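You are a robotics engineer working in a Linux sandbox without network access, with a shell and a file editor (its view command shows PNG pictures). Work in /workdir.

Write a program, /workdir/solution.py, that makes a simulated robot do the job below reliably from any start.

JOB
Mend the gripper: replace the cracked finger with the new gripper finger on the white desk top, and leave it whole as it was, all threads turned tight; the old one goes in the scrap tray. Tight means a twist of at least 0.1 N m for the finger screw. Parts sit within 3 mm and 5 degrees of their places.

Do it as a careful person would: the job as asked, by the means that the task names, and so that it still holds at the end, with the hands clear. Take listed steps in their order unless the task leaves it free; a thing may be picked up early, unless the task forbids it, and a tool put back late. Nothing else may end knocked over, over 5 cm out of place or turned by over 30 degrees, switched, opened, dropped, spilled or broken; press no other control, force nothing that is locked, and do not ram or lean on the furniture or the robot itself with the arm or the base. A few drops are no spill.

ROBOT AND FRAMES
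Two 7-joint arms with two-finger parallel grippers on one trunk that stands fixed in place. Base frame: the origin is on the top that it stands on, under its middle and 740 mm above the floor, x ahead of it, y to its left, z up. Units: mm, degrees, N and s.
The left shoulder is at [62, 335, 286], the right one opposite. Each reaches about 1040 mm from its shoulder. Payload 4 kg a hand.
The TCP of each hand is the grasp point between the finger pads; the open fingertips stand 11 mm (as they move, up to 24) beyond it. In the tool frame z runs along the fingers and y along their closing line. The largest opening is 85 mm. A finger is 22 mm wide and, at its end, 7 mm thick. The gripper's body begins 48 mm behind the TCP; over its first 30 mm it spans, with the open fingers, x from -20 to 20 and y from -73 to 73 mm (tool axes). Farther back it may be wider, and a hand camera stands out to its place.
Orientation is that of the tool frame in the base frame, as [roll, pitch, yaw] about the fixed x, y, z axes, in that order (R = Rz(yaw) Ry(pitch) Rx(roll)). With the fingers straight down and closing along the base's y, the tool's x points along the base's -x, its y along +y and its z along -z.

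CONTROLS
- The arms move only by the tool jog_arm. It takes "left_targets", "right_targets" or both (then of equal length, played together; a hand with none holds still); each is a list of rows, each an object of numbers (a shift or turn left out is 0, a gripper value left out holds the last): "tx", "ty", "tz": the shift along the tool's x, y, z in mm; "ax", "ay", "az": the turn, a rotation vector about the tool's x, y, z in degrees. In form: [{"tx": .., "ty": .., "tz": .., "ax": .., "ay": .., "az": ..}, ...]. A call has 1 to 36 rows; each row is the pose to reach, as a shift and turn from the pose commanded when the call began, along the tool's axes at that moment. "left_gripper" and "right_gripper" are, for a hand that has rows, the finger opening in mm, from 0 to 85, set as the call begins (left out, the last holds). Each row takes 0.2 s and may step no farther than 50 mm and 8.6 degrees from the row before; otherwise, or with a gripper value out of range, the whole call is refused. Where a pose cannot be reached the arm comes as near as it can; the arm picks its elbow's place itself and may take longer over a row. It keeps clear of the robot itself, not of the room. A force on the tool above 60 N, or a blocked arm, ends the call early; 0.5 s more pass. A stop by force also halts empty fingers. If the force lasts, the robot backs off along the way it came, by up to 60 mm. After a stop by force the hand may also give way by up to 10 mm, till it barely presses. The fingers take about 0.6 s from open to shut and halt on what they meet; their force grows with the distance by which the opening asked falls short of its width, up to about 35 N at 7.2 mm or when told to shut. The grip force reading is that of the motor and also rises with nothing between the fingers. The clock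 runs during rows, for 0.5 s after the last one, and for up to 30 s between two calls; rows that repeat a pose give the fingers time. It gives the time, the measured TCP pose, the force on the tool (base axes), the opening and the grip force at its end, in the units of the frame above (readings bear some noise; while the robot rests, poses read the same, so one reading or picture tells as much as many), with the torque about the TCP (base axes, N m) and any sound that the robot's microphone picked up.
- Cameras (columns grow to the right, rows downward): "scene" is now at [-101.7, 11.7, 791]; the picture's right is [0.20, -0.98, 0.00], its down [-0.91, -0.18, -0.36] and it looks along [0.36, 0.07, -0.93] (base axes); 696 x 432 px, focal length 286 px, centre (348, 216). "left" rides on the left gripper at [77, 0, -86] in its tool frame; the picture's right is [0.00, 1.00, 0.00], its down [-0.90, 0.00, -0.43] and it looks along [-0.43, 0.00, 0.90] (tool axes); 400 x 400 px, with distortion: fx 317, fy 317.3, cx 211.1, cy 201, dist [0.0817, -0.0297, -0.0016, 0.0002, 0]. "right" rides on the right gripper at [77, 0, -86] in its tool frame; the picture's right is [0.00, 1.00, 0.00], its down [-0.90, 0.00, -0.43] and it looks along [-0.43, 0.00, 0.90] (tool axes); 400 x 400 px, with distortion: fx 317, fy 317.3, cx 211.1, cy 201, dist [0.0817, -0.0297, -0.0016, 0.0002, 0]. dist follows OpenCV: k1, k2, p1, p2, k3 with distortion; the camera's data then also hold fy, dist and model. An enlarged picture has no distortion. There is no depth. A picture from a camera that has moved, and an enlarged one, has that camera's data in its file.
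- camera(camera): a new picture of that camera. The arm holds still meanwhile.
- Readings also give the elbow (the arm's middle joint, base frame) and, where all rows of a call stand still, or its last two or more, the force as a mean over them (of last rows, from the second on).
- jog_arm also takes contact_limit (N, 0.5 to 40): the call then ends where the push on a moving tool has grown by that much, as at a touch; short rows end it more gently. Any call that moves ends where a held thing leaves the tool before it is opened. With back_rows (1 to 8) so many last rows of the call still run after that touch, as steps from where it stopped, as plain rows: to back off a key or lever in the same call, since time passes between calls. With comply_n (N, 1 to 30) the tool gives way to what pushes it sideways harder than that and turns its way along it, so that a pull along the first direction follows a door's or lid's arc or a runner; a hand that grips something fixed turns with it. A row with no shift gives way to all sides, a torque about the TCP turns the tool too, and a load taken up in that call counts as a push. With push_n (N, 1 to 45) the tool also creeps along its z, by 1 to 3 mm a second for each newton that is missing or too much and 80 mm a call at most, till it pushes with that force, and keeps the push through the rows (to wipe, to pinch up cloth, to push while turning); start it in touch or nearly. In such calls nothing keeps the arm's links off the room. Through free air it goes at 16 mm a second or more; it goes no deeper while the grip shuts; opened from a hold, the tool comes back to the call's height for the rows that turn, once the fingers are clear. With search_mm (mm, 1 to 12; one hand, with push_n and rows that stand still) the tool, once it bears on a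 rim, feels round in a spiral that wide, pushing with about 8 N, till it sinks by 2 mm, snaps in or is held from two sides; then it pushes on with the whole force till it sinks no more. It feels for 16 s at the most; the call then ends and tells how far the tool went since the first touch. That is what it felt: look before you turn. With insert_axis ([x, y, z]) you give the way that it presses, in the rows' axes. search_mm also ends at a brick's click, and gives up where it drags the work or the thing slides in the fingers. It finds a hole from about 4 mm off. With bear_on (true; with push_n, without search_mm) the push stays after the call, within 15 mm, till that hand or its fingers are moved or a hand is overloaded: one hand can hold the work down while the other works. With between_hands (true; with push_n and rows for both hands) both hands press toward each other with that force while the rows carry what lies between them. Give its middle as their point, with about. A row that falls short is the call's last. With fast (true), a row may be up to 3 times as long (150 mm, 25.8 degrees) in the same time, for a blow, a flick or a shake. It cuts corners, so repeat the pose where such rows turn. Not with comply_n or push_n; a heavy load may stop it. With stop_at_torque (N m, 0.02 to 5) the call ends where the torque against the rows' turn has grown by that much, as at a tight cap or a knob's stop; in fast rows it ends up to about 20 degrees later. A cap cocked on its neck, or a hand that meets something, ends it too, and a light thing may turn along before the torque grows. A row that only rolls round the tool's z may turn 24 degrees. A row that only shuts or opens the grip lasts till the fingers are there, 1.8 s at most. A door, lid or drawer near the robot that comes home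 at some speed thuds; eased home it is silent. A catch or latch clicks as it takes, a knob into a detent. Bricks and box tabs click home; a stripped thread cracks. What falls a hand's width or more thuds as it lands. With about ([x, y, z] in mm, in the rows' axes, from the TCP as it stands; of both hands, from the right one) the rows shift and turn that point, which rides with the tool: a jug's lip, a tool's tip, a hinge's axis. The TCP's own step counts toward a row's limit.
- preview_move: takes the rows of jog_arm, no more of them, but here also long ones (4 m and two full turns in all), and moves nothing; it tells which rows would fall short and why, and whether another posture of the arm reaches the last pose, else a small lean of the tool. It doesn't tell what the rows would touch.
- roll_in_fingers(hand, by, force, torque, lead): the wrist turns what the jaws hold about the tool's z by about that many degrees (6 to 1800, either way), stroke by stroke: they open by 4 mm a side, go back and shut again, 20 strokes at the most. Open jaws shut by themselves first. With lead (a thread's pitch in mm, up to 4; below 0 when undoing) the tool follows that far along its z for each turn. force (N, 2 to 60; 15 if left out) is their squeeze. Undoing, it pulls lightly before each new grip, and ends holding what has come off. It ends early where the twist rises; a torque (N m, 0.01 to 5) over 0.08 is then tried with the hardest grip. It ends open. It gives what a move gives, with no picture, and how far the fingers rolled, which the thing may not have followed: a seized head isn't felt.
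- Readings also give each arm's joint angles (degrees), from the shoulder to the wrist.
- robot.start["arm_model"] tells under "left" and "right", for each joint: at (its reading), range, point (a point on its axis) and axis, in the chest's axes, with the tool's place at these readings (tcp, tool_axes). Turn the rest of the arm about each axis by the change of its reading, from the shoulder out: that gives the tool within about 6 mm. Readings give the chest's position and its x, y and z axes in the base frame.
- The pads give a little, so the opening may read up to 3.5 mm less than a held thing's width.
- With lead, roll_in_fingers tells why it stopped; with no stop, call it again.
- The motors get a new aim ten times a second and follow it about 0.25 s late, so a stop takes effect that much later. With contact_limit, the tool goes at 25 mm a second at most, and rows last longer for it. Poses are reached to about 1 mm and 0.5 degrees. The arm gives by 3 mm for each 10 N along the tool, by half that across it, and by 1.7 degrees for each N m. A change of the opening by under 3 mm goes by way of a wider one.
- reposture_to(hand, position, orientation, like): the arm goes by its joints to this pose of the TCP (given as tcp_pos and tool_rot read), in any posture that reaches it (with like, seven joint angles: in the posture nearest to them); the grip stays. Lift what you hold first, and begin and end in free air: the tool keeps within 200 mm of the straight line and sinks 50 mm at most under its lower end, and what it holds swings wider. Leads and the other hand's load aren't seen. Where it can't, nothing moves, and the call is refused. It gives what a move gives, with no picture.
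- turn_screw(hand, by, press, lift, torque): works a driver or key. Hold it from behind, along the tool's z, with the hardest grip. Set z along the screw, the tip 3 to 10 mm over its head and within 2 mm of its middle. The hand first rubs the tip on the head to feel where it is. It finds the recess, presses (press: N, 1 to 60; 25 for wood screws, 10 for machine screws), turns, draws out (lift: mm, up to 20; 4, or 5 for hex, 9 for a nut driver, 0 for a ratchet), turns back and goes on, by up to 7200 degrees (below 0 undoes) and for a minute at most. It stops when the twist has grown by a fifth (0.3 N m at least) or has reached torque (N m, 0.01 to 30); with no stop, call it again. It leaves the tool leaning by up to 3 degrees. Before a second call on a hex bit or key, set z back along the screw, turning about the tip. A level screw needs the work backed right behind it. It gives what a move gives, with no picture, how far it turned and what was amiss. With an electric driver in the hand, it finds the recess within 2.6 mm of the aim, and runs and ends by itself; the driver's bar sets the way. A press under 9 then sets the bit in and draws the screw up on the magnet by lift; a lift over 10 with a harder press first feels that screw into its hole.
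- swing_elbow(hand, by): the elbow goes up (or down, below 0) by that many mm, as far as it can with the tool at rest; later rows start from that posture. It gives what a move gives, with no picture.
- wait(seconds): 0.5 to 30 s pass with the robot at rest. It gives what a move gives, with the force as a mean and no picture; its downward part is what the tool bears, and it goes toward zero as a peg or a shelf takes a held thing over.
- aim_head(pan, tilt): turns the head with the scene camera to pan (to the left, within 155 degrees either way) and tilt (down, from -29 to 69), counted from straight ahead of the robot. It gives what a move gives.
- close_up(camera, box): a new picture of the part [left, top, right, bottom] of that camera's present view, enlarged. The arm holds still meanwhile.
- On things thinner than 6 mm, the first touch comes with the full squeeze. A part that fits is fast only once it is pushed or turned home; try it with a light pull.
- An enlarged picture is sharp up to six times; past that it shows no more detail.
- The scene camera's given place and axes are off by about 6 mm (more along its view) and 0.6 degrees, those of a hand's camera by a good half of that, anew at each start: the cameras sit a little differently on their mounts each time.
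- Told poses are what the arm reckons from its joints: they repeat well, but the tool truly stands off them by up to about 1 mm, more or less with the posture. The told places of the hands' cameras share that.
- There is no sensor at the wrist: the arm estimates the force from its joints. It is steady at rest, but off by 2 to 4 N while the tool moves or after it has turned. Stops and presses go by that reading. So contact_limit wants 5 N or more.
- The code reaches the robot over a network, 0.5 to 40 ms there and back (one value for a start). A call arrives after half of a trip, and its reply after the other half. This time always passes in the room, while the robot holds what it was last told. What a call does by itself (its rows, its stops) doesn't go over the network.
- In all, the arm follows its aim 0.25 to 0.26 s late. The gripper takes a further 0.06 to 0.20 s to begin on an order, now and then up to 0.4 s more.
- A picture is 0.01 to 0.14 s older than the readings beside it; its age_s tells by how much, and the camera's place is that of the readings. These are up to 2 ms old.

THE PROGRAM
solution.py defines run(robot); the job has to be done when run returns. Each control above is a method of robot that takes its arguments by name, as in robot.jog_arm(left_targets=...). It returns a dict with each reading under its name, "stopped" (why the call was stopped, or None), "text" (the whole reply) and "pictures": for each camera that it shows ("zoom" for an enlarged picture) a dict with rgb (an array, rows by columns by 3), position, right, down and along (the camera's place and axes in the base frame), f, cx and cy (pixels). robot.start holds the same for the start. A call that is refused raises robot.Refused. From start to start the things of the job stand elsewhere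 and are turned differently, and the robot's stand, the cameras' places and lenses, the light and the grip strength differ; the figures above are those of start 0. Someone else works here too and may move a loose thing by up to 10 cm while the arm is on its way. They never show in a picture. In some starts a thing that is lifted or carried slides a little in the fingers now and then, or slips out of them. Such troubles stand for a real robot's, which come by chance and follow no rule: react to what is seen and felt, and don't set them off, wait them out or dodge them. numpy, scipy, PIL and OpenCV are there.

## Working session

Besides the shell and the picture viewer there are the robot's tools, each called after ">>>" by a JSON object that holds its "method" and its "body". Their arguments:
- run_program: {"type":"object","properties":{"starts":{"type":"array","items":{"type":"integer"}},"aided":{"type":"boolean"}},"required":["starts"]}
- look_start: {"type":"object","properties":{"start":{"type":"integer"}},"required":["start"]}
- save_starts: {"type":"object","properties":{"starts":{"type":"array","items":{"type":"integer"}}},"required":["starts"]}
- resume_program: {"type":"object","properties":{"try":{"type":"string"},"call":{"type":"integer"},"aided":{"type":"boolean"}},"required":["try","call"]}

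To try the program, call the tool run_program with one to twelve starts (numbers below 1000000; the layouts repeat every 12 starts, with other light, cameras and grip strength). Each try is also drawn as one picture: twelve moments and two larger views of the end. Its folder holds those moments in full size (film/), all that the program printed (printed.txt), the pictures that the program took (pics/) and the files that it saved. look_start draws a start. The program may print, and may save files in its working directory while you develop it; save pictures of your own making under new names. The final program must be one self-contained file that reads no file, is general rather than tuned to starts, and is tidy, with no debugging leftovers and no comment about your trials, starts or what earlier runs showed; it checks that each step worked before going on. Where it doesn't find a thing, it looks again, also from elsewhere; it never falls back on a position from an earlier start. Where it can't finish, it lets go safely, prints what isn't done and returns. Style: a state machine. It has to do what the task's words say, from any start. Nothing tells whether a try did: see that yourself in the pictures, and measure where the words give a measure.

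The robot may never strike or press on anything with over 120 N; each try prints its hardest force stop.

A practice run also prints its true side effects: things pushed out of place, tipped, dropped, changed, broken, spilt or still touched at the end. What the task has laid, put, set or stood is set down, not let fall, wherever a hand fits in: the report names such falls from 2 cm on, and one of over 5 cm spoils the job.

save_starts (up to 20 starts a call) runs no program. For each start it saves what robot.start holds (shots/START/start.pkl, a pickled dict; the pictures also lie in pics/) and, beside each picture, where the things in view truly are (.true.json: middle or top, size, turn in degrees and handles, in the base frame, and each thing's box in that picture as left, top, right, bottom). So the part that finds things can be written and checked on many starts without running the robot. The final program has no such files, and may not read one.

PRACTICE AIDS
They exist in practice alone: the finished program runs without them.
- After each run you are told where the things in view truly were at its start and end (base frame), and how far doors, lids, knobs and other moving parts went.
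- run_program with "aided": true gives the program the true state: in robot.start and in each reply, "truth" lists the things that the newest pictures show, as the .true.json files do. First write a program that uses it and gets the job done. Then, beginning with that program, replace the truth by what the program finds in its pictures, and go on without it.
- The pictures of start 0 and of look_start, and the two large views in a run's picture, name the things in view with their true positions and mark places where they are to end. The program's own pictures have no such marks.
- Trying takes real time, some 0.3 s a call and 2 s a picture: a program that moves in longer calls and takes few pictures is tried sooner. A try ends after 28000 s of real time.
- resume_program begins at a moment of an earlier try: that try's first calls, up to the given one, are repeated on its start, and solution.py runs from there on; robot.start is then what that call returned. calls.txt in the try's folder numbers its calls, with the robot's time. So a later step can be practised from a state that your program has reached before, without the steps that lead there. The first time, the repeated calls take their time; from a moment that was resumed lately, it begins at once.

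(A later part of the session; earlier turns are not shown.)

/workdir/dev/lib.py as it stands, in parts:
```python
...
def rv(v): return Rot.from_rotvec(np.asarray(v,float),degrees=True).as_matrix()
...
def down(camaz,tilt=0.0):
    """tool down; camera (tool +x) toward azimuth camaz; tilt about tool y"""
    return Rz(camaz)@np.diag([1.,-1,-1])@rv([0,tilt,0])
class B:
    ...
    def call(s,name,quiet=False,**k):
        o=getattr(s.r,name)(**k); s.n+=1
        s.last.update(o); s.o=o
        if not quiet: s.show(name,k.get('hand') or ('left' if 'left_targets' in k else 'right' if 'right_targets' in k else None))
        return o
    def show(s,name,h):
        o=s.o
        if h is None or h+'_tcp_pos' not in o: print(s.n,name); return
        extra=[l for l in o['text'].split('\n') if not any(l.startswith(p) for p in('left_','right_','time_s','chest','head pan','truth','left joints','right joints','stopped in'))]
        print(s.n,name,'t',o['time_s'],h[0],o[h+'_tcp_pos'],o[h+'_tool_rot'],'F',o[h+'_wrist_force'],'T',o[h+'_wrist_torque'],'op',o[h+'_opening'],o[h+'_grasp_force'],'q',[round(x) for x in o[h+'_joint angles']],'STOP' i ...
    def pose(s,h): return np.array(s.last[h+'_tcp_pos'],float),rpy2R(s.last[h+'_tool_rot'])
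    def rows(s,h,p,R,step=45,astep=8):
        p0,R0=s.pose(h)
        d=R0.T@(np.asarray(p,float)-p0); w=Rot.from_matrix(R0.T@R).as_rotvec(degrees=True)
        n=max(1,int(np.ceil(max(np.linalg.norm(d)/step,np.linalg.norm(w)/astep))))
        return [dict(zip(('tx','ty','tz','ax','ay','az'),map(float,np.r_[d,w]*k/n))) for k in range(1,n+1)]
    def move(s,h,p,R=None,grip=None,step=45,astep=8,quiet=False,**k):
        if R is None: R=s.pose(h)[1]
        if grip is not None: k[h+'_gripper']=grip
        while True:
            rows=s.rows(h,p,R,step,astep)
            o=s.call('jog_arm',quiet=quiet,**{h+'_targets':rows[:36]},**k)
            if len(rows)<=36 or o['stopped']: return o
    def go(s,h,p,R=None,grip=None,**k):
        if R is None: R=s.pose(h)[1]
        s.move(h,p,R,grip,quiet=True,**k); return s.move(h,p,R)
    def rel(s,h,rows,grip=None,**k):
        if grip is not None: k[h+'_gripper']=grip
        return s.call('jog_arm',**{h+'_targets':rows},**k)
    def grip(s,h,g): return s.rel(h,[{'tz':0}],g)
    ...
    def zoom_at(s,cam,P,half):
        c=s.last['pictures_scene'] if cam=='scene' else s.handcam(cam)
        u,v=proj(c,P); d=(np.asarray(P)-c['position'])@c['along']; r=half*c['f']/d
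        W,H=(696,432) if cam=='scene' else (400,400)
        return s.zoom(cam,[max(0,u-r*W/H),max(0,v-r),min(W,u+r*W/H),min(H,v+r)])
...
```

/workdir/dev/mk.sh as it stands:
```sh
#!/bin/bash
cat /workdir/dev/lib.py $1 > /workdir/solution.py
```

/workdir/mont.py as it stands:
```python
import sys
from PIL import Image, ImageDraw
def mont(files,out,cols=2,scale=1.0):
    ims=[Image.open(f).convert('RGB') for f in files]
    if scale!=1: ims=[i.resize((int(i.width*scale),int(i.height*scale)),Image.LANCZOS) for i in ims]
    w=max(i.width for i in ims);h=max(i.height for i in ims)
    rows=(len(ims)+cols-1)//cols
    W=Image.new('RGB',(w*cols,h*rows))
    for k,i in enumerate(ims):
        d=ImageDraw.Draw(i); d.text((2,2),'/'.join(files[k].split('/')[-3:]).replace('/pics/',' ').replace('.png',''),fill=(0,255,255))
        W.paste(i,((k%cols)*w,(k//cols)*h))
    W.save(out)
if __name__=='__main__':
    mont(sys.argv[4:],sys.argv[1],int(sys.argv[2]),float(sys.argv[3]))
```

>>> {"method": "resume_program", "body": {"try": "runs/007_start11", "call": 17, "aided": true}}

```text
start 11: the program ran to its end; ended at 32 s after 12 calls; force stops 0; side effects: gr screw3 is still touched; picture: runs/008_start11/film.png
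truly, at the start (base frame, mm): gripper finger middle [222.0, -95.0, 35.0], turned -131.0 degrees; gripper finger middle [110.0, -29.0, 109.0], turned -90.0 degrees; cracked finger middle [110.0, 69.0, 109.0], turned 90.0 degrees; scrap tray top [53.0, -170.0, 4.0], turned 95.0 degrees; screw holder middle [244.0, 67.0, 7.0], turned 103.0 degrees; cross screwdriver middle [226.0, 225.0, 15.0], turned 161.0 degrees
truly, at the end (base frame, mm): gripper finger middle [222.0, -95.0, 35.0], turned -131.0 degrees; gripper finger middle [110.0, -29.0, 109.0], turned -90.0 degrees; finger screw middle [110.0, -27.0, 77.0], turned 90.0 degrees; finger screw middle [110.0, -49.0, 77.0], turned 90.0 degrees; finger screw middle [110.0, 67.0, 77.0], turned 90.0 degrees; finger screw middle [110.0, 89.0, 77.0], turned 92.0 degrees; cracked finger middle [110.0, 69.0, 109.0], turned 90.0 degrees; scrap tray top [53.0, -170.0, 4.0], turned 95.0 degrees; screw holder middle [244.0, 67.0, 7.0], turned 103.0 degrees; cross screwdriver middle [226.0, 225.0, 15.0], turned 161.0 degrees; scrap tray middle [53.0, -170.0, 14.0], turned 95.0 degrees; leaflet middle [-179.0, 32.0, 133.0], turned 90.0 degrees
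2 jog_arm t 21.4 l [110.3, 88.7, 107.8] [180.0, -0.2, 89.9] F [0.2, 0.3, -0.7] T [-0.11, 0.07, -0.12] op 18.9 0.1 q [23, 42, -82, 137, 56, 53, 126]   
3 jog_arm t 22.5 l [109.9, 88.6, 107.9] [180.0, -0.1, 89.9] F [-1.6, 0.9, 0.7] T [-0.12, 0.11, -0.14] op 10.5 43.0 q [23, 42, -82, 137, 56, 53, 126]   
4 wait t 24.0 l [109.9, 88.6, 108.0] [180.0, -0.2, 89.9] F [-2.1, 0.1, -0.5] T [-0.04, 0.14, -0.08] op 10.5 43.0 q [23, 42, -82, 137, 56, 53, 126]   
5 close_up
      [110.0, 89.0, 77.0] 90.0 0 [69.0, 86.0]
6 jog_arm t 25.3 l [111.2, 88.6, 109.8] [179.7, 0.2, 94.0] F [2.3, 0.6, 7.2] T [-0.04, 0.05, -0.09] op 0.0 33.0 q [23, 41, -82, 137, 56, 52, 122]   
      [110.0, 89.0, 77.0] 90.0 0 [69.0, 86.0]
7 jog_arm t 26.7 l [111.2, 88.5, 109.8] [-179.9, 0.2, 97.9] F [2.7, -1.5, 5.0] T [0.07, 0.12, -0.08] op 0.0 33.3 q [22, 40, -81, 137, 55, 51, 120]   
      [110.0, 89.0, 77.0] 91.0 0 [69.0, 86.0]
8 jog_arm t 28.0 l [111.0, 88.5, 109.8] [179.9, 0.3, 101.9] F [1.2, -0.7, 4.8] T [0.01, 0.19, -0.06] op 0.0 32.9 q [23, 39, -80, 137, 54, 50, 116]   
      [110.0, 89.0, 77.0] 91.0 0 [69.0, 86.0]
9 jog_arm t 29.3 l [111.1, 88.4, 109.8] [-180.0, 0.1, 105.7] F [-0.2, 1.1, 5.8] T [0.06, 0.15, -0.07] op 0.0 32.6 q [23, 38, -79, 137, 54, 50, 114]   
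      [110.0, 89.0, 77.0] 91.0 0 [69.0, 86.0]
10 jog_arm t 30.6 l [110.9, 88.5, 109.8] [179.9, 0.3, 110.1] F [2.3, 0.8, 6.1] T [0.11, 0.16, -0.14] op 0.0 32.9 q [23, 37, -78, 137, 53, 48, 110]   
      [110.0, 89.0, 77.0] 91.0 0 [69.0, 86.0]
11 jog_arm t 31.9 l [111.0, 88.5, 109.8] [-179.9, 0.2, 114.2] F [1.4, -1.8, 6.2] T [0.21, -0.08, -0.05] op 0.0 32.2 q [23, 36, -77, 137, 52, 47, 107]   
      [110.0, 89.0, 77.0] 92.0 0 [69.0, 86.0]
12 close_up
```

```bash
cd /workdir; cat > dev/e3.py <<'EOF'
def sc(b,y):
    for t in b.o.get('truth',[]):
        if 'screw' in t['name'] and abs(t['centre'][1]-y)<8: print('     ',t['centre'],t['yaw'],t['tilt'],t['foot_top_z'])
def run(robot):
    b=B(robot)
    b.rel('left',[{'tz':0}]*3,push_n=3)
    b.grip('left',0)
    b.call('wait',seconds=1,quiet=True); b.show('wait','left')
    b.zoom_at('left',[110,89,86],20); sc(b,89)
    for i in range(8):
        b.rel('left',[{'az':-2},{'az':-4},{'az':-4},{'az':-4}]); sc(b,89)
    b.zoom_at('left',[110,89,86],20); sc(b,89)
EOF
dev/mk.sh dev/e3.py
```

```text
(no output)
```

>>> {"method": "resume_program", "body": {"try": "runs/007_start11", "call": 17, "aided": true}}

```text
start 11: the program ran to its end; ended at 35 s after 13 calls; force stops 0; side effects: gr cracked is still touched; gr screw3 is still touched; picture: runs/009_start11/film.png
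truly, at the start (base frame, mm): gripper finger middle [222.0, -95.0, 35.0], turned -131.0 degrees; gripper finger middle [110.0, -29.0, 109.0], turned -90.0 degrees; cracked finger middle [110.0, 69.0, 109.0], turned 90.0 degrees; scrap tray top [53.0, -170.0, 4.0], turned 95.0 degrees; screw holder middle [244.0, 67.0, 7.0], turned 103.0 degrees; cross screwdriver middle [226.0, 225.0, 15.0], turned 161.0 degrees
truly, at the end (base frame, mm): gripper finger middle [222.0, -95.0, 35.0], turned -131.0 degrees; gripper finger middle [110.0, -29.0, 109.0], turned -90.0 degrees; finger screw middle [110.0, -27.0, 77.0], turned 90.0 degrees; finger screw middle [110.0, -49.0, 77.0], turned 90.0 degrees; finger screw middle [110.0, 67.0, 77.0], turned 90.0 degrees; finger screw middle [110.0, 89.0, 78.0], turned 120.0 degrees; cracked finger middle [110.0, 69.0, 109.0], turned 90.0 degrees; scrap tray top [53.0, -170.0, 4.0], turned 95.0 degrees; screw holder middle [244.0, 67.0, 7.0], turned 103.0 degrees; cross screwdriver middle [226.0, 225.0, 15.0], turned 161.0 degrees; scrap tray middle [53.0, -170.0, 14.0], turned 95.0 degrees; leaflet middle [-179.0, 32.0, 133.0], turned 90.0 degrees
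1 jog_arm t 21.0 l [109.7, 89.5, 105.9] [180.0, 0.2, 90.2] F [0.2, 1.1, 5.8] T [0.0, 0.06, -0.01] op 18.9 0.0 q [23, 42, -82, 137, 57, 52, 125]   
2 jog_arm t 22.6 l [109.8, 89.3, 106.2] [180.0, 0.1, 90.2] F [0.4, 0.8, 6.6] T [0.11, 0.14, -0.1] op 10.5 40.7 q [23, 42, -82, 137, 57, 52, 125]   
3 wait t 24.2 l [109.8, 89.3, 106.1] [180.0, 0.1, 90.2] F [0.5, 0.6, 6.9] T [0.14, 0.1, -0.06] op 10.5 40.1 q [23, 42, -82, 137, 57, 52, 125]   
4 close_up
      [110.0, 89.0, 77.0] 90.0 0 [69.0, 86.0]
5 jog_arm t 25.5 l [109.8, 89.3, 106.1] [-180.0, 0.0, 93.9] F [1.1, 0.6, 8.2] T [0.06, 0.13, -0.18] op 10.5 40.9 q [23, 41, -81, 137, 56, 52, 122]   
      [110.0, 89.0, 77.0] 92.0 0 [69.0, 86.0]
6 jog_arm t 26.8 l [109.8, 89.3, 106.2] [180.0, 0.0, 97.9] F [1.4, -0.2, 5.2] T [0.13, 0.24, -0.21] op 10.5 40.2 q [23, 40, -80, 137, 56, 51, 119]   
      [110.0, 89.0, 77.0] 96.0 0 [69.0, 86.0]
7 jog_arm t 28.2 l [109.7, 89.3, 106.2] [179.9, 0.0, 102.0] F [1.0, 0.7, 5.8] T [0.05, 0.25, -0.18] op 10.5 40.6 q [24, 39, -79, 137, 55, 50, 116]   
      [110.0, 89.0, 77.0] 100.0 0 [69.0, 86.0]
8 jog_arm t 29.5 l [109.7, 89.3, 106.2] [-180.0, 0.0, 106.1] F [2.1, 0.4, 5.2] T [0.12, 0.14, -0.16] op 10.5 40.7 q [24, 38, -78, 137, 54, 49, 112]   
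      [110.0, 89.0, 78.0] 104.0 0 [69.0, 86.0]
9 jog_arm t 30.8 l [109.7, 89.3, 106.2] [179.9, 0.0, 110.0] F [1.6, 0.2, 5.5] T [0.14, 0.2, -0.15] op 10.5 40.4 q [24, 38, -77, 137, 54, 48, 110]   
      [110.0, 89.0, 78.0] 108.0 0 [69.0, 86.0]
10 jog_arm t 32.1 l [109.7, 89.3, 106.2] [179.9, 0.0, 114.0] F [0.9, -0.3, 6.2] T [0.27, 0.05, -0.07] op 10.5 40.8 q [24, 37, -76, 137, 53, 47, 106]   
      [110.0, 89.0, 78.0] 112.0 0 [69.0, 86.0]
11 jog_arm t 33.4 l [109.6, 89.3, 106.2] [179.9, 0.0, 118.0] F [0.5, 0.2, 6.0] T [0.1, 0.1, -0.03] op 10.5 40.2 q [25, 36, -76, 137, 52, 46, 103]   
      [110.0, 89.0, 78.0] 116.0 0 [69.0, 86.0]
12 jog_arm t 34.8 l [109.6, 89.3, 106.2] [179.9, 0.0, 122.2] F [0.4, -0.2, 6.1] T [0.25, 0.12, -0.03] op 10.5 40.8 q [25, 35, -74, 137, 51, 45, 100]   
      [110.0, 89.0, 78.0] 120.0 0 [69.0, 86.0]
13 close_up
      [110.0, 89.0, 78.0] 120.0 0 [69.0, 86.0]
```

```bash
cd /workdir; cat > dev/e4.py <<'EOF'
def sc(b,y):
    for t in b.o.get('truth',[]):
        if 'screw' in t['name'] and abs(t['centre'][1]-y)<8: print('     ',t['centre'],t['yaw'],t['tilt'],t['foot_top_z'])
def run(robot):
    b=B(robot)
    b.move('left',[109.7,89.3,106.5],down(90),grip=19)
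    for by in (-60,-180,-360,-360,-360,-360,-360,-360):
        b.call('roll_in_fingers',hand='left',by=by,force=40,lead=-0.8); sc(b,89)
        if b.last['left_opening']<13: break
    b.zoom_at('left',[110,89,86],20); sc(b,89)
    b.zoom_at('right',[110,80,90],25)
EOF
dev/mk.sh dev/e4.py
```

```text
(no output)
```

>>> {"method": "resume_program", "body": {"try": "runs/009_start11", "call": 21, "aided": true}}

```text
start 11: the program ran to its end; ended at 135 s after 6 calls; force stops 0; side effects: gr screw3 is still touched; picture: runs/010_start11/film.png
truly, at the start (base frame, mm): gripper finger middle [222.0, -95.0, 35.0], turned -131.0 degrees; gripper finger middle [110.0, -29.0, 109.0], turned -90.0 degrees; cracked finger middle [110.0, 69.0, 109.0], turned 90.0 degrees; scrap tray top [53.0, -170.0, 4.0], turned 95.0 degrees; screw holder middle [244.0, 67.0, 7.0], turned 103.0 degrees; cross screwdriver middle [226.0, 225.0, 15.0], turned 161.0 degrees
truly, at the end (base frame, mm): gripper finger middle [222.0, -95.0, 35.0], turned -131.0 degrees; gripper finger middle [110.0, -29.0, 109.0], turned -90.0 degrees; finger screw middle [110.0, -27.0, 77.0], turned 90.0 degrees; finger screw middle [110.0, -49.0, 77.0], turned 90.0 degrees; finger screw middle [110.0, 67.0, 77.0], turned 92.0 degrees; finger screw middle [110.0, 89.0, 78.0], turned 13.0 degrees; cracked finger middle [110.0, 69.0, 109.0], turned 90.0 degrees; scrap tray top [53.0, -170.0, 4.0], turned 95.0 degrees; screw holder middle [244.0, 67.0, 7.0], turned 103.0 degrees; cross screwdriver middle [226.0, 225.0, 15.0], turned 161.0 degrees; scrap tray middle [53.0, -170.0, 14.0], turned 95.0 degrees; leaflet middle [-179.0, 32.0, 133.0], turned 90.0 degrees
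1 jog_arm t 25.9 l [110.1, 89.3, 106.1] [180.0, 0.1, 90.2] F [0.6, 0.5, 3.2] T [0.02, 0.13, -0.05] op 19.5 0.1 q [23, 42, -82, 137, 57, 52, 125]   
2 roll_in_fingers t 40.2 l [109.9, 88.4, 107.4] [-180.0, 0.4, 89.7] F [-0.5, -1.0, -0.4] T [0.2, -0.12, -0.16] op 17.2 0.1 q [23, 42, -82, 137, 57, 52, 125]   ['fingers rolled: -60.0', 'strokes: 1']
      [110.0, 89.0, 78.0] 150.0 0 [69.0, 86.0]
3 roll_in_fingers t 75.4 l [108.8, 90.1, 107.5] [179.9, 1.0, 147.4] F [0.2, 0.6, 0.3] T [0.17, 0.08, -0.08] op 16.4 0.1 q [28, 29, -68, 138, 47, 40, 80]   ['fingers rolled: -179.0', 'strokes: 4']
      [110.0, 89.0, 78.0] -37.0 0 [70.0, 87.0]
4 roll_in_fingers t 134.9 l [106.6, 88.5, 110.6] [179.9, 1.3, 142.5] F [-0.1, -2.5, -0.4] T [0.23, -0.23, -0.1] op 0.0 34.3 q [29, 28, -67, 138, 45, 40, 87] STOP the grip shut on nothing ['fingers rolled: -44.0', 'strokes: 2', 'stopped: the grip shut on nothing']
      [110.0, 89.0, 78.0] 13.0 0 [70.0, 87.0]
5 close_up
      [110.0, 89.0, 78.0] 13.0 0 [70.0, 87.0]
6 close_up
```

```bash
cd /workdir; cat > dev/e5.py <<'EOF'
import time
def run(robot):
    b=B(robot); h='left'
    t0=time.time()
    b.go(h,[110,89,135],down(90))
    p0,R0=b.pose(h); cp,cR=p0.copy(),R0.copy()
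    def step(rows,tag,**k):
        nonlocal cp,cR
        b.call('jog_arm',quiet=True,left_targets=rows,**k)
        r=rows[-1]; cp=cp+cR@[r.get('tx',0),r.get('ty',0),r.get('tz',0)]; cR=cR@rv([r.get('ax',0),r.get('ay',0),r.get('az',0)])
        p,R=b.pose(h)
        print(tag,'t',b.last['time_s'],'err',p-cp,Rot.from_matrix(R@cR.T).as_rotvec(degrees=True),'F',b.last[h+'_wrist_force'],b.last[h+'_wrist_torque'],np.round(b.last[h+'_joint angles']),b.last[h+'_opening'])
    for ax in ('tx','ty','tz'):
        for d in (0.5,0.5,1,-0.5,-0.5,-1):
            step([{ax:d}],ax+str(d))
    step([{'tz':0}]*10,'hold')
    for a in (24,-24,-24,24):
        step([{'az':a}],'az%d'%a)
    for i in range(3):
        step([{'az':20},{'az':35}] if i==0 else [{'az':24},{'az':48},{'az':70}],'fwd',left_gripper=10)
        step([{'az':-24},{'az':-48},{'az':-70}],'back',left_gripper=15)
    print(time.time()-t0)
EOF
dev/mk.sh dev/e5.py
```

```text
(no output)
```

>>> {"method": "resume_program", "body": {"try": "runs/007_start11", "call": 17}}

```text
start 11: the program ran to its end; ended at 48 s after 31 calls; force stops 0; side effects: none; picture: runs/011_start11/film.png
truly, at the start (base frame, mm): gripper finger middle [222.0, -95.0, 35.0], turned -131.0 degrees; gripper finger middle [110.0, -29.0, 109.0], turned -90.0 degrees; cracked finger middle [110.0, 69.0, 109.0], turned 90.0 degrees; scrap tray top [53.0, -170.0, 4.0], turned 95.0 degrees; screw holder middle [244.0, 67.0, 7.0], turned 103.0 degrees; cross screwdriver middle [226.0, 225.0, 15.0], turned 161.0 degrees
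truly, at the end (base frame, mm): gripper finger middle [222.0, -95.0, 35.0], turned -131.0 degrees; gripper finger middle [110.0, -29.0, 109.0], turned -90.0 degrees; finger screw middle [110.0, -27.0, 77.0], turned 90.0 degrees; finger screw middle [110.0, -49.0, 77.0], turned 90.0 degrees; finger screw middle [110.0, 67.0, 77.0], turned 90.0 degrees; finger screw middle [110.0, 89.0, 77.0], turned 90.0 degrees; cracked finger middle [110.0, 69.0, 109.0], turned 90.0 degrees; scrap tray top [53.0, -170.0, 4.0], turned 95.0 degrees; screw holder middle [244.0, 67.0, 7.0], turned 103.0 degrees; cross screwdriver middle [226.0, 225.0, 15.0], turned 161.0 degrees; leaflet middle [-179.0, 32.0, 133.0], turned 90.0 degrees; scrap tray middle [53.0, -170.0, 14.0], turned 95.0 degrees
2] [0. 0. 0.] F [1.4, -0.1, -1.6] [-0.02, 0.13, -0.09] [ 18.  40. -89. 134.  50.  57. 130.] 18.9
ty-1 t 30.0 err [ 0.2  0.3 -0.2] [0. 0. 0.] F [1.5, -0.4, -1.5] [-0.02, 0.15, -0.11] [ 18.  40. -89. 134.  50.  57. 130.] 18.9
tz0.5 t 30.7 err [0.3 0.2 0.3] [0. 0. 0.] F [1.5, -0.3, -1.5] [-0.02, 0.14, -0.11] [ 18.  40. -89. 134.  50.  57. 130.] 18.9
tz0.5 t 31.4 err [ 0.1  0.2 -0.1] [0. 0. 0.] F [1.1, 0.1, -1.5] [-0.01, 0.04, -0.07] [ 18.  40. -88. 135.  50.  56. 130.] 18.9
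tz1 t 32.1 err [ 0.1   0.21 -0.5 ] [0. 0. 0.] F [1.1, 0.2, -1.6] [0.01, 0.02, -0.04] [ 18.  40. -88. 135.  51.  56. 130.] 18.9
tz-0.5 t 32.9 err [-0.    0.41  0.2 ] [0. 0. 0.] F [1.2, 0.2, -1.1] [-0.01, 0.05, -0.07] [ 18.  40. -88. 135.  51.  56. 130.] 18.9
tz-0.5 t 33.6 err [ 0.1  0.2 -0.3] [0. 0. 0.] F [1.1, 0.2, -1.5] [-0.03, 0.04, -0.08] [ 18.  40. -88. 135.  51.  56. 130.] 18.9
tz-1 t 34.3 err [ 0.1  0.2 -0.3] [0. 0. 0.] F [0.7, 0.0, -1.3] [0.01, 0.01, -0.04] [ 18.  40. -89. 134.  50.  57. 130.] 18.9
hold t 36.8 err [ 0.   0.3 -0.4] [0. 0. 0.] F [0.9, -0.2, -1.5] [0.07, 0.03, -0.05] [ 18.  40. -89. 134.  50.  57. 130.] 18.9
az24 t 37.6 err [0.3 0.  0. ] [-0.03  0.21  0.1 ] F [-0.2, 0.1, -1.0] [-0.05, -0.05, -0.19] [  21.   54. -100.  134.   58.   72.  140.] 18.9
az-24 t 38.5 err [ 0.2 -0.2  0. ] [0.2 0.  0.2] F [-0.1, -0.5, -0.1] [-0.07, -0.15, -0.18] [ 18.  40. -88. 134.  50.  57. 130.] 18.9
az-24 t 39.4 err [ 0.3 -0.4 -0.1] [-0.11  0.19 -0.  ] F [-0.6, -0.6, -0.7] [0.04, -0.19, 0.0] [ 20.  27. -75. 134.  38.  45. 123.] 18.9
az24 t 40.2 err [ 0.3  0.4 -0.2] [-0.   0.3 -0.1] F [0.3, 0.6, -0.8] [-0.21, -0.15, -0.05] [ 18.  40. -89. 134.  50.  57. 130.] 18.9
fwd t 41.2 err [ 0.2 -0.2 -0.1] [0.01 0.25 0.1 ] F [-0.4, -0.6, -1.3] [-0.01, -0.01, -0.03] [  23.   61. -105.  134.   59.   80.  146.] 9.7
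back t 42.7 err [ 0.5  0.1 -0.1] [-0.08  0.05  0.1 ] F [-0.5, 0.1, -0.5] [-0.14, -0.2, -0.14] [ 23.  22. -68. 135.  32.  41. 120.] 14.7
fwd t 44.0 err [ 0.4 -0.3  0.1] [-0.02  0.39  0.2 ] F [0.2, -0.5, -1.1] [-0.08, -0.05, -0.22] [  23.   61. -105.  134.   59.   80.  146.] 9.7
back t 45.4 err [ 0.7 -0.3  0.7] [0.2 0.  0.2] F [0.0, -1.6, -0.9] [0.16, -0.29, -0.14] [ 23.  22. -68. 134.  32.  42. 120.] 15.5
fwd t 46.7 err [ 0.6 -0.1 -0.3] [ 0.04  0.48 -0.  ] F [0.3, -0.8, -0.7] [0.0, -0.03, -0.07] [  23.   62. -105.  134.   59.   80.  146.] 10.5
back t 48.0 err [ 0.7  0.3 -0.5] [-0.16 -0.01 -0.  ] F [0.0, -1.1, -0.9] [0.06, -0.01, -0.11] [ 23.  22. -68. 135.  32.  41. 120.] 15.5
29.936436891555786
```

```bash
cd /workdir
cat >> dev/lib.py <<'EOF'
class H:
    """hand with tracked commanded pose"""
    def __init__(s,b,h): s.b=b; s.h=h; s.sync()
    def sync(s): s.cp,s.cR=s.b.pose(s.h)
    def pose(s): return s.b.pose(s.h)
    def get(s,k): return np.array(s.b.last[s.h+'_'+k])
    def play(s,poses,grip=None,quiet=True,**k):
        rows=[dict(zip(('tx','ty','tz','ax','ay','az'),map(float,np.r_[s.cR.T@(p-s.cp),Rot.from_matrix(s.cR.T@R).as_rotvec(degrees=True)]))) for p,R in poses]
        if grip is not None: k[s.h+'_gripper']=grip
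        o=s.b.call('jog_arm',quiet=quiet,**{s.h+'_targets':rows},**k)
        if o['stopped'] or 'push_n' in k: s.sync()
        else: s.cp,s.cR=np.array(poses[-1][0],float),poses[-1][1]
        return o
    def line(s,p,R=None,step=45,astep=8):
        R=s.cR if R is None else R; p=np.asarray(p,float)
        w=Rot.from_matrix(s.cR.T@R).as_rotvec(degrees=True)
        n=max(1,int(np.ceil(max(np.linalg.norm(p-s.cp)/step,np.linalg.norm(w)/astep))))
        return [(s.cp+(p-s.cp)*k/n,s.cR@rv(w*k/n)) for k in range(1,n+1)]
    def to(s,p,R=None,grip=None,step=45,astep=8,quiet=True,**k):
        L=s.line(p,R,step,astep)
        while L:
            o=s.play(L[:36],grip,quiet,**k); L=L[36:]
            if o['stopped']: break
        return o
def sc(b,y,x=None):
    return [(t['centre'],t['yaw'],t['tilt']) for t in b.o.get('truth',[]) if 'finger screw' in t['name'] and abs(t['centre'][1]-y)<8 and (x is None or abs(t['centre'][0]-x)<8)]
EOF
cat > dev/e6.py <<'EOF'
def run(robot):
    b=B(robot); h=H(b,'left')
    S=np.array([109.7,89.3,106.0]); A=32
    h.to(S,down(90-A),grip=14.5,quiet=False)
    tot=0
    for i in range(42):
        h.play([(S,down(90+a)) for a in (-A,-A/3,A/3,A)],grip=0)
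        s1=(h.pose()[0]-S,h.get('wrist_force'),h.get('wrist_torque')[2],h.get('opening'),h.get('grasp_force'),sc(b,89))
        h.play([(S,down(90+a)) for a in (A,A/3,-A/3,-A)],grip=14.5)
        print(i,b.last['time_s'],*s1,'|',h.pose()[0]-S,h.get('wrist_force'),sc(b,89),sc(b,67)[0][1])
        if i in(3,): S[2]+=.5
    b.zoom_at('left',[110,89,86],20)
    b.zoom_at('right',[110,80,90],25)
EOF
dev/mk.sh dev/e6.py
```

```text
(no output)
```

>>> {"method": "resume_program", "body": {"try": "runs/007_start11", "call": 17, "aided": true}}

```text
start 11: the program ran to its end; ended at 170 s after 87 calls; force stops 0; side effects: none; picture: runs/012_start11/film.png
truly, at the start (base frame, mm): gripper finger middle [222.0, -95.0, 35.0], turned -131.0 degrees; gripper finger middle [110.0, -29.0, 109.0], turned -90.0 degrees; cracked finger middle [110.0, 69.0, 109.0], turned 90.0 degrees; scrap tray top [53.0, -170.0, 4.0], turned 95.0 degrees; screw holder middle [244.0, 67.0, 7.0], turned 103.0 degrees; cross screwdriver middle [226.0, 225.0, 15.0], turned 161.0 degrees
truly, at the end (base frame, mm): gripper finger middle [222.0, -95.0, 35.0], turned -131.0 degrees; gripper finger middle [110.0, -29.0, 109.0], turned -90.0 degrees; finger screw middle [110.0, -27.0, 77.0], turned 90.0 degrees; finger screw middle [110.0, -49.0, 77.0], turned 90.0 degrees; finger screw middle [110.0, 67.0, 77.0], turned 90.0 degrees; finger screw middle [110.0, 89.0, 82.0], turned -124.0 degrees; cracked finger middle [110.0, 69.0, 109.0], turned 90.0 degrees; scrap tray top [53.0, -170.0, 4.0], turned 95.0 degrees; screw holder middle [244.0, 67.0, 7.0], turned 103.0 degrees; cross screwdriver middle [226.0, 225.0, 15.0], turned 161.0 degrees; scrap tray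 middle [53.0, -170.0, 14.0], turned 95.0 degrees; leaflet middle [-179.0, 32.0, 133.0], turned 90.0 degrees
.1 -1.1] -0.07 10.7 42.9 [([110.0, 89.0, 82.0], 69.0, 0)] | [ 0.1 -0.6 -0.3] [-0.1 -0.5  1.9] [([110.0, 89.0, 82.0], 69.0, 0)] 90.0
28 123.0 [ 0.2 -0.2 -0.2] [ 1.  -1.8 -0.1] -0.04 10.5 42.9 [([110.0, 89.0, 82.0], 133.0, 0)] | [-0.2 -0.7 -0.1] [ 0.1 -0.2 -0.6] [([110.0, 89.0, 82.0], 133.0, 0)] 90.0
29 126.7 [-0.1  0.   0.1] [-0.4 -1.3 -0.8] -0.05 10.5 42.8 [([110.0, 89.0, 82.0], -165.0, 1)] | [ 0.  -0.3  0. ] [-0.3 -0.4 -1.7] [([110.0, 89.0, 82.0], -164.0, 0)] 90.0
30 130.2 [-0.2 -0.1  0. ] [ 0.1 -0.5 -0.7] -0.05 10.7 42.9 [([110.0, 89.0, 82.0], -100.0, 0)] | [0.1 0.1 0. ] [-0.1 -0.7 -2.2] [([110.0, 89.0, 82.0], -100.0, 0)] 90.0
31 134.0 [0.4 0.  0. ] [-1.5 -0.9 -0.3] -0.1 10.7 43.5 [([110.0, 89.0, 82.0], -36.0, 0)] | [ 0.8 -0.5  0. ] [ 0.8 -0.7 -2.1] [([110.0, 89.0, 82.0], -36.0, 0)] 90.0
32 137.9 [ 0.3 -0.3  0.1] [-0.8 -0.5 -1.3] -0.05 10.7 42.9 [([110.0, 89.0, 82.0], 24.0, 0)] | [ 0.  -0.2 -0.1] [-0.2 -0.5  0.1] [([110.0, 89.0, 82.0], 25.0, 0)] 90.0
33 141.5 [ 0.  -0.1  0. ] [-0.3 -1.5  0.5] -0.01 10.7 42.5 [([110.0, 89.0, 82.0], 88.0, 0)] | [-0.1 -0.6 -0.1] [-0.3 -0.2  0.6] [([110.0, 89.0, 82.0], 88.0, 0)] 90.0
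34 144.8 [ 0.   0.  -0.1] [ 0.1 -1.8 -0.2] 0.0 10.7 42.7 [([110.0, 89.0, 82.0], 151.0, 1)] | [-0.1 -0.1  0.3] [-0.4  0.7 -2.4] [([110.0, 89.0, 82.0], 151.0, 0)] 90.0
35 148.6 [ 0.3  0.  -0.1] [-2.2  0.4  0. ] -0.12 10.7 42.3 [([110.0, 89.0, 82.0], -144.0, 0)] | [ 0.2 -0.4  0.4] [-0.7 -0.8 -1.7] [([110.0, 89.0, 82.0], -144.0, 0)] 90.0
36 152.1 [ 0.2 -0.2  0.4] [ 0.5 -2.5 -0.5] -0.11 10.7 42.4 [([110.0, 89.0, 82.0], -80.0, 0)] | [ 0.3 -0.7  0.1] [ 0.2  0.5 -1.2] [([110.0, 89.0, 82.0], -80.0, 0)] 90.0
37 155.8 [ 0.3 -0.3  0. ] [ 0.9 -1.4 -0.5] -0.06 10.7 43.6 [([110.0, 89.0, 82.0], -18.0, 1)] | [ 0.5 -0.5  0.1] [-1.   0.6 -0.5] [([110.0, 89.0, 82.0], -18.0, 0)] 90.0
38 159.4 [ 0.1 -0.3  0.1] [-0.6 -1.4 -0.2] -0.08 10.5 43.0 [([110.0, 89.0, 82.0], 46.0, 0)] | [ 0.1 -0.8 -0.1] [ 0.6 -0.3  0.9] [([110.0, 89.0, 82.0], 46.0, 0)] 90.0
39 162.9 [ 0.3 -0.5  0. ] [ 0.7 -1.2  0.2] 0.06 10.5 42.6 [([110.0, 89.0, 82.0], 110.0, 0)] | [ 0.6 -0.7  0.4] [-0.8 -0.7 -0.6] [([110.0, 89.0, 82.0], 109.0, 0)] 90.0
40 166.3 [-0.1 -0.1  0.2] [ 0.1 -0.5 -0.7] -0.09 10.7 42.6 [([110.0, 89.0, 82.0], 172.0, 1)] | [ 0.2 -0.1  0.2] [-0.1 -1.3 -2. ] [([110.0, 89.0, 82.0], 172.0, 0)] 90.0
41 169.6 [ 0.1 -0.3  0. ] [-0.1 -2.5 -0.6] -0.03 10.7 42.8 [([110.0, 89.0, 82.0], -124.0, 0)] | [ 0.7 -0.2  0.2] [ 0.2  0.5 -2.1] [([110.0, 89.0, 82.0], -124.0, 0)] 90.0
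86 close_up
87 close_up
```

```bash
cd /workdir; head -29 runs/012_start11/printed.txt | cut -c1-160 | sed 's/\[110.0, 89.0, /[/g'; python3 mont.py pics/m.png 2 1 $(ls runs/012_start11/pics/*.png | tail -2)
```

```text
1 jog_arm t 21.4 l [109.8, 89.1, 106.2] [179.9, 0.1, 57.8] F [0.6, 0.3, -0.2] T [-0.1, 0.06, -0.23] op 14.7 0.0 q [23, 49, -88, 137, 60, 60, 151]   
0 25.0 [ 0.5 -0.5  0.3] [ 0.7 -1.   1. ] -0.09 10.5 43.0 [([78.0], 148.0, 0)] | [0.8 0.  0.2] [0.4 0.5 0.8] [([78.0], 147.0, 0)] 90.0
1 28.3 [-0.3  0.3  0.5] [0.1 0.6 0.2] -0.12 10.5 43.0 [([78.0], -149.0, 0)] | [ 0.9 -0.1  0.3] [ 1.  -0.6  2.4] [([78.0], -149.0, 0)] 
2 31.8 [-0.1  0.1  0.4] [ 0.2 -0.6 -0.3] -0.11 10.5 42.9 [([78.0], -85.0, 0)] | [ 0.  -0.6  0.6] [-0.2 -0.6 -0.2] [([78.0], -85.0, 0)]
3 35.3 [ 0.3 -0.7  0.7] [ 0.3 -0.4 -0.1] 0.0 10.7 42.7 [([78.0], -22.0, 0)] | [0.7 0.3 0.3] [ 0.2 -0.7  0.6] [([78.0], -22.0, 0)] 90.0
4 38.9 [ 0.2 -0.2  0.1] [-0.4 -1.7  0.4] -0.09 10.5 42.8 [([78.0], 43.0, 0)] | [ 0.9 -0.3 -0.2] [ 0.   0.5 -1. ] [([78.0], 43.0, 0)] 9
5 42.2 [ 0.4 -0.3 -0.2] [ 0.8 -1.6 -0.1] -0.08 10.5 42.5 [([78.0], 103.0, 0)] | [ 0.1 -0.2 -0.3] [-0.1  0.9  1.1] [([78.0], 103.0, 0)]
6 45.9 [ 0.2 -0.3 -0.2] [ 0.6 -0.9  0.7] -0.15 10.7 42.9 [([79.0], 166.0, 0)] | [ 0.1 -0.7 -0.2] [ 0.  -1.6 -1.2] [([79.0], 166.0, 0)]
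7 49.3 [ 0.2 -0.4 -0.2] [ 0.8 -2.2  0.4] -0.01 10.5 42.5 [([79.0], -128.0, 0)] | [ 0.  -0.2 -0.2] [-0.6 -0.6 -1.2] [([79.0], -129.0, 0
8 52.8 [ 0.1 -0.2  0. ] [ 0.2 -1.3 -0.6] -0.14 10.5 42.5 [([79.0], -65.0, 0)] | [ 0.8 -0.4  0.6] [ 0.2 -0.3 -1.4] [([79.0], -65.0, 0)]
9 56.1 [ 0.2 -0.1  0.4] [-0.3  0.2  0.9] -0.1 10.5 43.3 [([79.0], 3.0, 0)] | [ 0.5 -0.4 -0.1] [0.2 1.3 0. ] [([79.0], 4.0, 0)] 90.0
10 59.5 [ 0.2 -0.1  0.3] [-1.  -1.  -0.5] -0.03 10.7 42.6 [([79.0], 68.0, 0)] | [ 0.3 -0.4 -0.1] [0.4 0.3 0.9] [([79.0], 67.0, 0)] 90.
11 63.0 [ 0.4 -0.3  0.5] [ 0.5 -1.   0.3] 0.0 10.7 43.1 [([80.0], 132.0, 0)] | [ 1.1 -0.7  0. ] [ 0.1  0.9 -0.8] [([80.0], 132.0, 0)] 
12 67.0 [ 0.3 -0.5 -0.2] [ 0.5 -2.2 -0.1] 0.02 10.5 43.1 [([80.0], -165.0, 0)] | [ 0.2 -1.  -0.2] [-1.  -0.2 -0.7] [([80.0], -164.0, 0
13 70.5 [ 0.  -0.1 -0.1] [ 0.6 -0.8  0.2] -0.05 10.7 42.9 [([80.0], -100.0, 0)] | [ 0.6 -0.4 -0.2] [-0.3 -0.5  0. ] [([80.0], -100.0, 
14 73.8 [ 0.1 -0.2 -0.1] [-0.1 -1.3 -0.4] 0.0 10.7 42.3 [([80.0], -38.0, 0)] | [ 0.4 -0.2  0.5] [ 0.3  0.  -0.5] [([80.0], -38.0, 0)] 
15 77.2 [0.2 0.  0.2] [-0.2 -1.8 -0.3] 0.01 10.7 42.6 [([80.0], 23.0, 0)] | [ 0.1 -0.7 -0.1] [-0.3 -0.7 -0.5] [([80.0], 23.0, 0)] 90.0
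16 80.9 [ 0.4 -0.7 -0.1] [ 0.1 -1.5  0.3] 0.01 10.7 42.7 [([80.0], 87.0, 0)] | [ 0.5 -0.2  0. ] [-0.2  0.5 -2. ] [([80.0], 87.0, 0)] 9
17 84.3 [ 0.1 -0.3 -0.2] [ 1.2 -1.3 -0.2] -0.09 10.7 42.7 [([81.0], 151.0, 0)] | [ 0.7 -0.6 -0.2] [ 0.3 -1.5 -1.2] [([81.0], 151.0, 0)
18 87.7 [ 0.2 -0.4 -0.1] [-0.2 -1.8 -0.5] -0.01 10.7 42.8 [([81.0], -145.0, 0)] | [ 0.5 -0.3 -0.2] [0.  0.6 2. ] [([81.0], -145.0, 0)]
19 91.5 [ 0.  -0.1 -0.2] [-1.  -1.4  1.3] -0.06 10.7 42.7 [([81.0], -79.0, 0)] | [-0.1  0.3 -0.2] [-1.  -0.1 -0.1] [([81.0], -79.0, 0)
20 94.8 [ 0.   0.2 -0.1] [ 0.8 -2.1 -0.7] -0.05 10.7 42.8 [([81.0], -16.0, 0)] | [ 0.2 -0.6 -0.3] [-0.3 -0.8 -0.5] [([81.0], -16.0, 0)
21 98.3 [ 0.4 -0.5 -0.2] [-0.4 -1.9  0.2] -0.03 10.5 42.7 [([81.0], 49.0, 0)] | [ 0.6 -0.5  0. ] [ 0.5 -1.5 -2.3] [([81.0], 49.0, 0)] 
22 102.0 [ 0.2 -0.2  0.2] [-0.8 -2.4  0.4] 0.05 10.5 42.7 [([82.0], 111.0, 0)] | [ 0.3 -0.7 -0.3] [-0.9 -0.9 -2. ] [([82.0], 111.0, 0)
23 105.7 [ 0.4 -0.7  0. ] [ 1.5 -3.7  0.6] -0.21 10.7 43.1 [([82.0], 174.0, 0)] | [ 0.1 -0.4  0.1] [-0.1 -1.  -1.5] [([82.0], 174.0, 0
24 109.0 [ 0.3 -0.5  0. ] [-0.5 -1.5  0.4] -0.1 10.7 42.5 [([82.0], -124.0, 0)] | [ 0.6 -0.7  0.4] [-0.9 -0.2 -0.5] [([82.0], -124.0, 
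25 112.5 [0.3 0.1 0.2] [-0.4 -2.   0.1] -0.04 10.7 42.2 [([82.0], -59.0, 0)] | [-0.1 -0.8  0. ] [ 0.1  0.1 -1. ] [([82.0], -59.0, 0)] 
26 115.9 [ 0.2 -0.7  0.1] [-0.5 -1.  -0.6] 0.08 10.7 42.6 [([82.0], 5.0, 0)] | [ 0.3 -0.3  0.1] [-0.5 -0.2 -2. ] [([82.0], 5.0, 0)] 90
27 119.6 [0.1 0.1 0.2] [ 0.8 -0.1 -1.1] -0.07 10.7 42.9 [([82.0], 69.0, 0)] | [ 0.1 -0.6 -0.3] [-0.1 -0.5  1.9] [([82.0], 69.0, 0)] 90
```

View /workdir/pics/m.png

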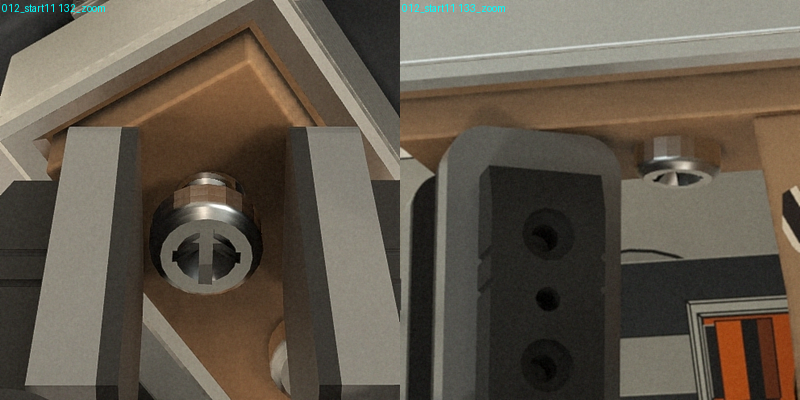

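```bash
cd /workdir
cat > dev/e7.py <<'EOF'
def run(robot):
    b=B(robot); h=H(b,'left')
    S=np.array([109.9,89.2,106.0]); A=32
    h.to(S+[0,0,1.5],down(90))
    h.play([(h.cp,h.cR)],grip=0,quiet=False)
    h.to(S+[0,0,5],step=1,quiet=False); print(sc(b,89))
    h.to(S+[0,0,25],step=5,quiet=False); print(sc(b,89))
    b.zoom_at('left',h.pose()[0]-[0,0,24],16)
    b.zoom_at('right',h.pose()[0]-[0,0,28],25)
    h.to(S+[0,0,11],step=5)
    h.to(S+[0,0,-1],step=.7,contact_limit=5,quiet=False); print(sc(b,89))
    h.play([(h.cp,h.cR)],grip=14.5,quiet=False); print(sc(b,89))
    h.to(S,down(90+A))
    for i in range(32):
        h.play([(S,down(90-a)) for a in (-A,-A/3,A/3,A)],grip=0)
        s1=(h.pose()[0]-S,h.get('wrist_force'),h.get('wrist_torque')[2],h.get('opening'),sc(b,89)[0][0][2],sc(b,89)[0][1:])
        h.play([(S,down(90-a)) for a in (A,A/3,-A/3,-A)],grip=14.5)
        print(i,*s1,'|',h.get('wrist_torque')[2],sc(b,89)[0][1])
    b.zoom_at('left',[110,89,86],20)
EOF
dev/mk.sh dev/e7.py
```

```text
(no output)
```

>>> {"method": "resume_program", "body": {"try": "runs/012_start11", "call": 104, "aided": true}}

```text
start 11: the program ran to its end; ended at 301 s after 75 calls; force stops 0; side effects: gr cracked is still touched; picture: runs/013_start11/film.png
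truly, at the start (base frame, mm): gripper finger middle [222.0, -95.0, 35.0], turned -131.0 degrees; gripper finger middle [110.0, -29.0, 109.0], turned -90.0 degrees; cracked finger middle [110.0, 69.0, 109.0], turned 90.0 degrees; scrap tray top [53.0, -170.0, 4.0], turned 95.0 degrees; screw holder middle [244.0, 67.0, 7.0], turned 103.0 degrees; cross screwdriver middle [226.0, 225.0, 15.0], turned 161.0 degrees
truly, at the end (base frame, mm): gripper finger middle [222.0, -95.0, 35.0], turned -131.0 degrees; gripper finger middle [110.0, -29.0, 109.0], turned -90.0 degrees; finger screw middle [110.0, -27.0, 77.0], turned 90.0 degrees; finger screw middle [110.0, -49.0, 77.0], turned 90.0 degrees; finger screw middle [110.0, 67.0, 77.0], turned 90.0 degrees; finger screw middle [110.0, 89.0, 77.0], turned 30.0 degrees; cracked finger middle [110.0, 69.0, 109.0], turned 90.0 degrees; scrap tray top [53.0, -170.0, 4.0], turned 95.0 degrees; screw holder middle [244.0, 67.0, 7.0], turned 103.0 degrees; cross screwdriver middle [226.0, 225.0, 15.0], turned 161.0 degrees; scrap tray middle [53.0, -170.0, 14.0], turned 95.0 degrees; leaflet middle [-179.0, 32.0, 133.0], turned 90.0 degrees
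1, 137, 56, 51, 126]   
[([110.0, 89.0, 82.0], -129.0, 0)]
0 [-0.5 -0.4  0.1] [-0.6  1.8  0.2] -0.11 10.5 82.0 (167.0, 0) | -0.09 167.0
1 [-0.6 -1.2  0.1] [-3.  -1.2 -0.5] -0.04 10.7 82.0 (103.0, 0) | -0.13 104.0
2 [-0.3 -0.7  0.4] [-0.2  1.4  0.2] -0.19 10.5 81.0 (40.0, 0) | -0.19 40.0
3 [-0.1 -0.4  0.4] [0.5 3.1 0.1] -0.23 10.5 81.0 (-21.0, 0) | -0.06 -21.0
4 [-0.2 -0.5  0.4] [ 0.4  2.5 -0.1] -0.1 10.7 81.0 (-85.0, 0) | -0.08 -86.0
5 [-0.2 -0.5  0.4] [-0.5  2.2 -0.1] -0.26 10.7 81.0 (-150.0, 0) | -0.15 -150.0
6 [-0.2 -0.5  0.5] [-0.3  1.9 -0.4] -0.29 10.7 81.0 (146.0, 0) | -0.19 146.0
7 [-0.3 -0.8  0.4] [ 1.4  1.3 -1.8] -0.32 10.7 81.0 (82.0, 0) | -0.15 83.0
8 [-0.2 -0.3  0.3] [-0.3  2.9  0.6] -0.3 10.7 80.0 (19.0, 0) | -0.05 19.0
9 [-0.4 -0.5  0.4] [ 0.   1.  -0.7] -0.05 10.5 80.0 (-44.0, 0) | 0.15 -44.0
10 [-0.3 -0.3  0.3] [ 0.   2.  -0.4] -0.07 10.5 80.0 (-108.0, 0) | -0.2 -107.0
11 [-0.4 -0.4  0.3] [0.7 2.4 0. ] -0.22 10.7 80.0 (-170.0, 0) | -0.12 -170.0
12 [-0.4 -0.4  0.3] [-0.6  2.5 -0.7] -0.24 10.7 80.0 (128.0, 0) | -0.22 128.0
13 [-0.6 -0.6  0.3] [-0.4  2.1  0.1] -0.2 10.7 80.0 (65.0, 0) | -0.14 65.0
14 [-0.2 -0.2  0.7] [-0.4  3.4  1.5] -0.15 10.7 79.0 (2.0, 0) | -0.13 2.0
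15 [-0.3 -0.8  1.1] [-0.5  1.7  1.9] -0.18 10.5 79.0 (-56.0, 0) | -0.14 -56.0
16 [0.  0.  0.7] [-0.1  2.1  3.5] -0.19 10.5 79.0 (-119.0, 0) | -0.11 -119.0
17 [-0.3 -0.8  1. ] [-0.1  1.8  1.6] -0.14 10.5 79.0 (173.0, 0) | -0.19 173.0
18 [-0.1 -0.2  1.3] [-0.5  3.3  3.2] -0.17 10.5 79.0 (121.0, 0) | 0.03 121.0
19 [-0.4 -0.8  0.8] [0.7 2.2 1.5] -0.27 10.5 78.0 (57.0, 0) | -0.13 57.0
20 [-0.3 -0.5  0.8] [-1.   2.   2.7] -0.19 10.5 78.0 (-8.0, 0) | -0.01 -8.0
21 [-0.3 -0.2  1.1] [1.1 2.1 1.3] -0.15 10.5 78.0 (-59.0, 0) | -0.12 -59.0
22 [-0.1 -0.3  0.6] [0.2 2.3 1.9] -0.2 10.5 78.0 (-122.0, 0) | -0.18 -122.0
23 [-0.2 -0.5  0.6] [-1.3  3.8  2.3] -0.17 10.5 78.0 (173.0, 0) | -0.07 173.0
24 [ 0.  -0.3  1.2] [-0.3  2.6  2.8] -0.36 10.5 78.0 (120.0, 0) | -0.06 120.0
25 [-0.1 -0.3  0.7] [0.6 3.3 3.2] -0.17 10.5 77.0 (57.0, 0) | -0.07 57.0
26 [ 0.5 -1.1  3.8] [ 1.8  1.6 12.6] -0.2 0.0 77.0 (31.0, 0) | -0.12 31.0
27 [ 0.9 -0.4  3.6] [ 1.7  3.7 10.9] -0.26 0.0 77.0 (31.0, 0) | -0.05 31.0
28 [ 0.7 -0.2  3.8] [ 2.2  3.2 12.8] -0.2 0.0 77.0 (31.0, 0) | -0.04 31.0
29 [ 0.7 -0.5  3.6] [ 2.3  3.2 11.4] -0.22 0.0 77.0 (30.0, 0) | 0.02 30.0
30 [ 0.6 -0.5  3.8] [ 3.5  4.2 11.3] -0.18 0.0 77.0 (30.0, 0) | -0.12 30.0
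31 [ 1.  -0.5  3.8] [ 3.   4.  10.5] -0.17 0.0 77.0 (30.0, 0) | -0.16 30.0
75 close_up
```

```bash
cd /workdir; head -11 runs/013_start11/printed.txt | cut -c1-260; python3 mont.py pics/m.png 3 1 $(ls runs/013_start11/pics/*.png | tail -3)
```

```text
2 jog_arm t 172.1 l [110.1, 89.2, 106.7] [179.8, -0.1, 90.1] F [-1.4, -1.1, 0.0] T [0.08, -0.05, -0.03] op 10.7 43.0 q [23, 41, -81, 137, 56, 51, 126]   
3 jog_arm t 173.4 l [110.2, 89.2, 111.0] [179.8, 0.0, 90.1] F [-0.1, -1.4, -0.6] T [0.04, -0.04, 0.03] op 10.7 42.4 q [23, 40, -82, 137, 55, 52, 127]   
[([111.0, 89.0, 86.0], -129.0, 1)]
4 jog_arm t 174.8 l [109.6, 88.8, 131.2] [179.7, 0.0, 90.1] F [-0.5, -1.8, -1.5] T [0.2, -0.06, 0.09] op 10.7 42.6 q [19, 39, -87, 135, 50, 55, 130]   
[([110.0, 89.0, 106.0], -129.0, 1)]
5 close_up
6 close_up
8 jog_arm t 179.8 l [109.8, 89.4, 106.8] [179.8, -0.1, 90.1] F [-0.1, 0.6, 0.8] T [0.02, 0.02, -0.02] op 10.7 42.7 q [23, 41, -81, 137, 56, 51, 126] STOP stopped in row 17 (left hand): the force on the tool changed by as much as was asked; the commanded pose n
[([110.0, 89.0, 82.0], -129.0, 0)]
9 jog_arm t 180.9 l [109.8, 89.4, 106.7] [179.8, -0.1, 90.1] F [-0.4, 0.0, 0.5] T [0.03, -0.05, -0.02] op 14.5 0.1 q [24, 41, -81, 137, 56, 51, 126]   
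[([110.0, 89.0, 82.0], -129.0, 0)]
```

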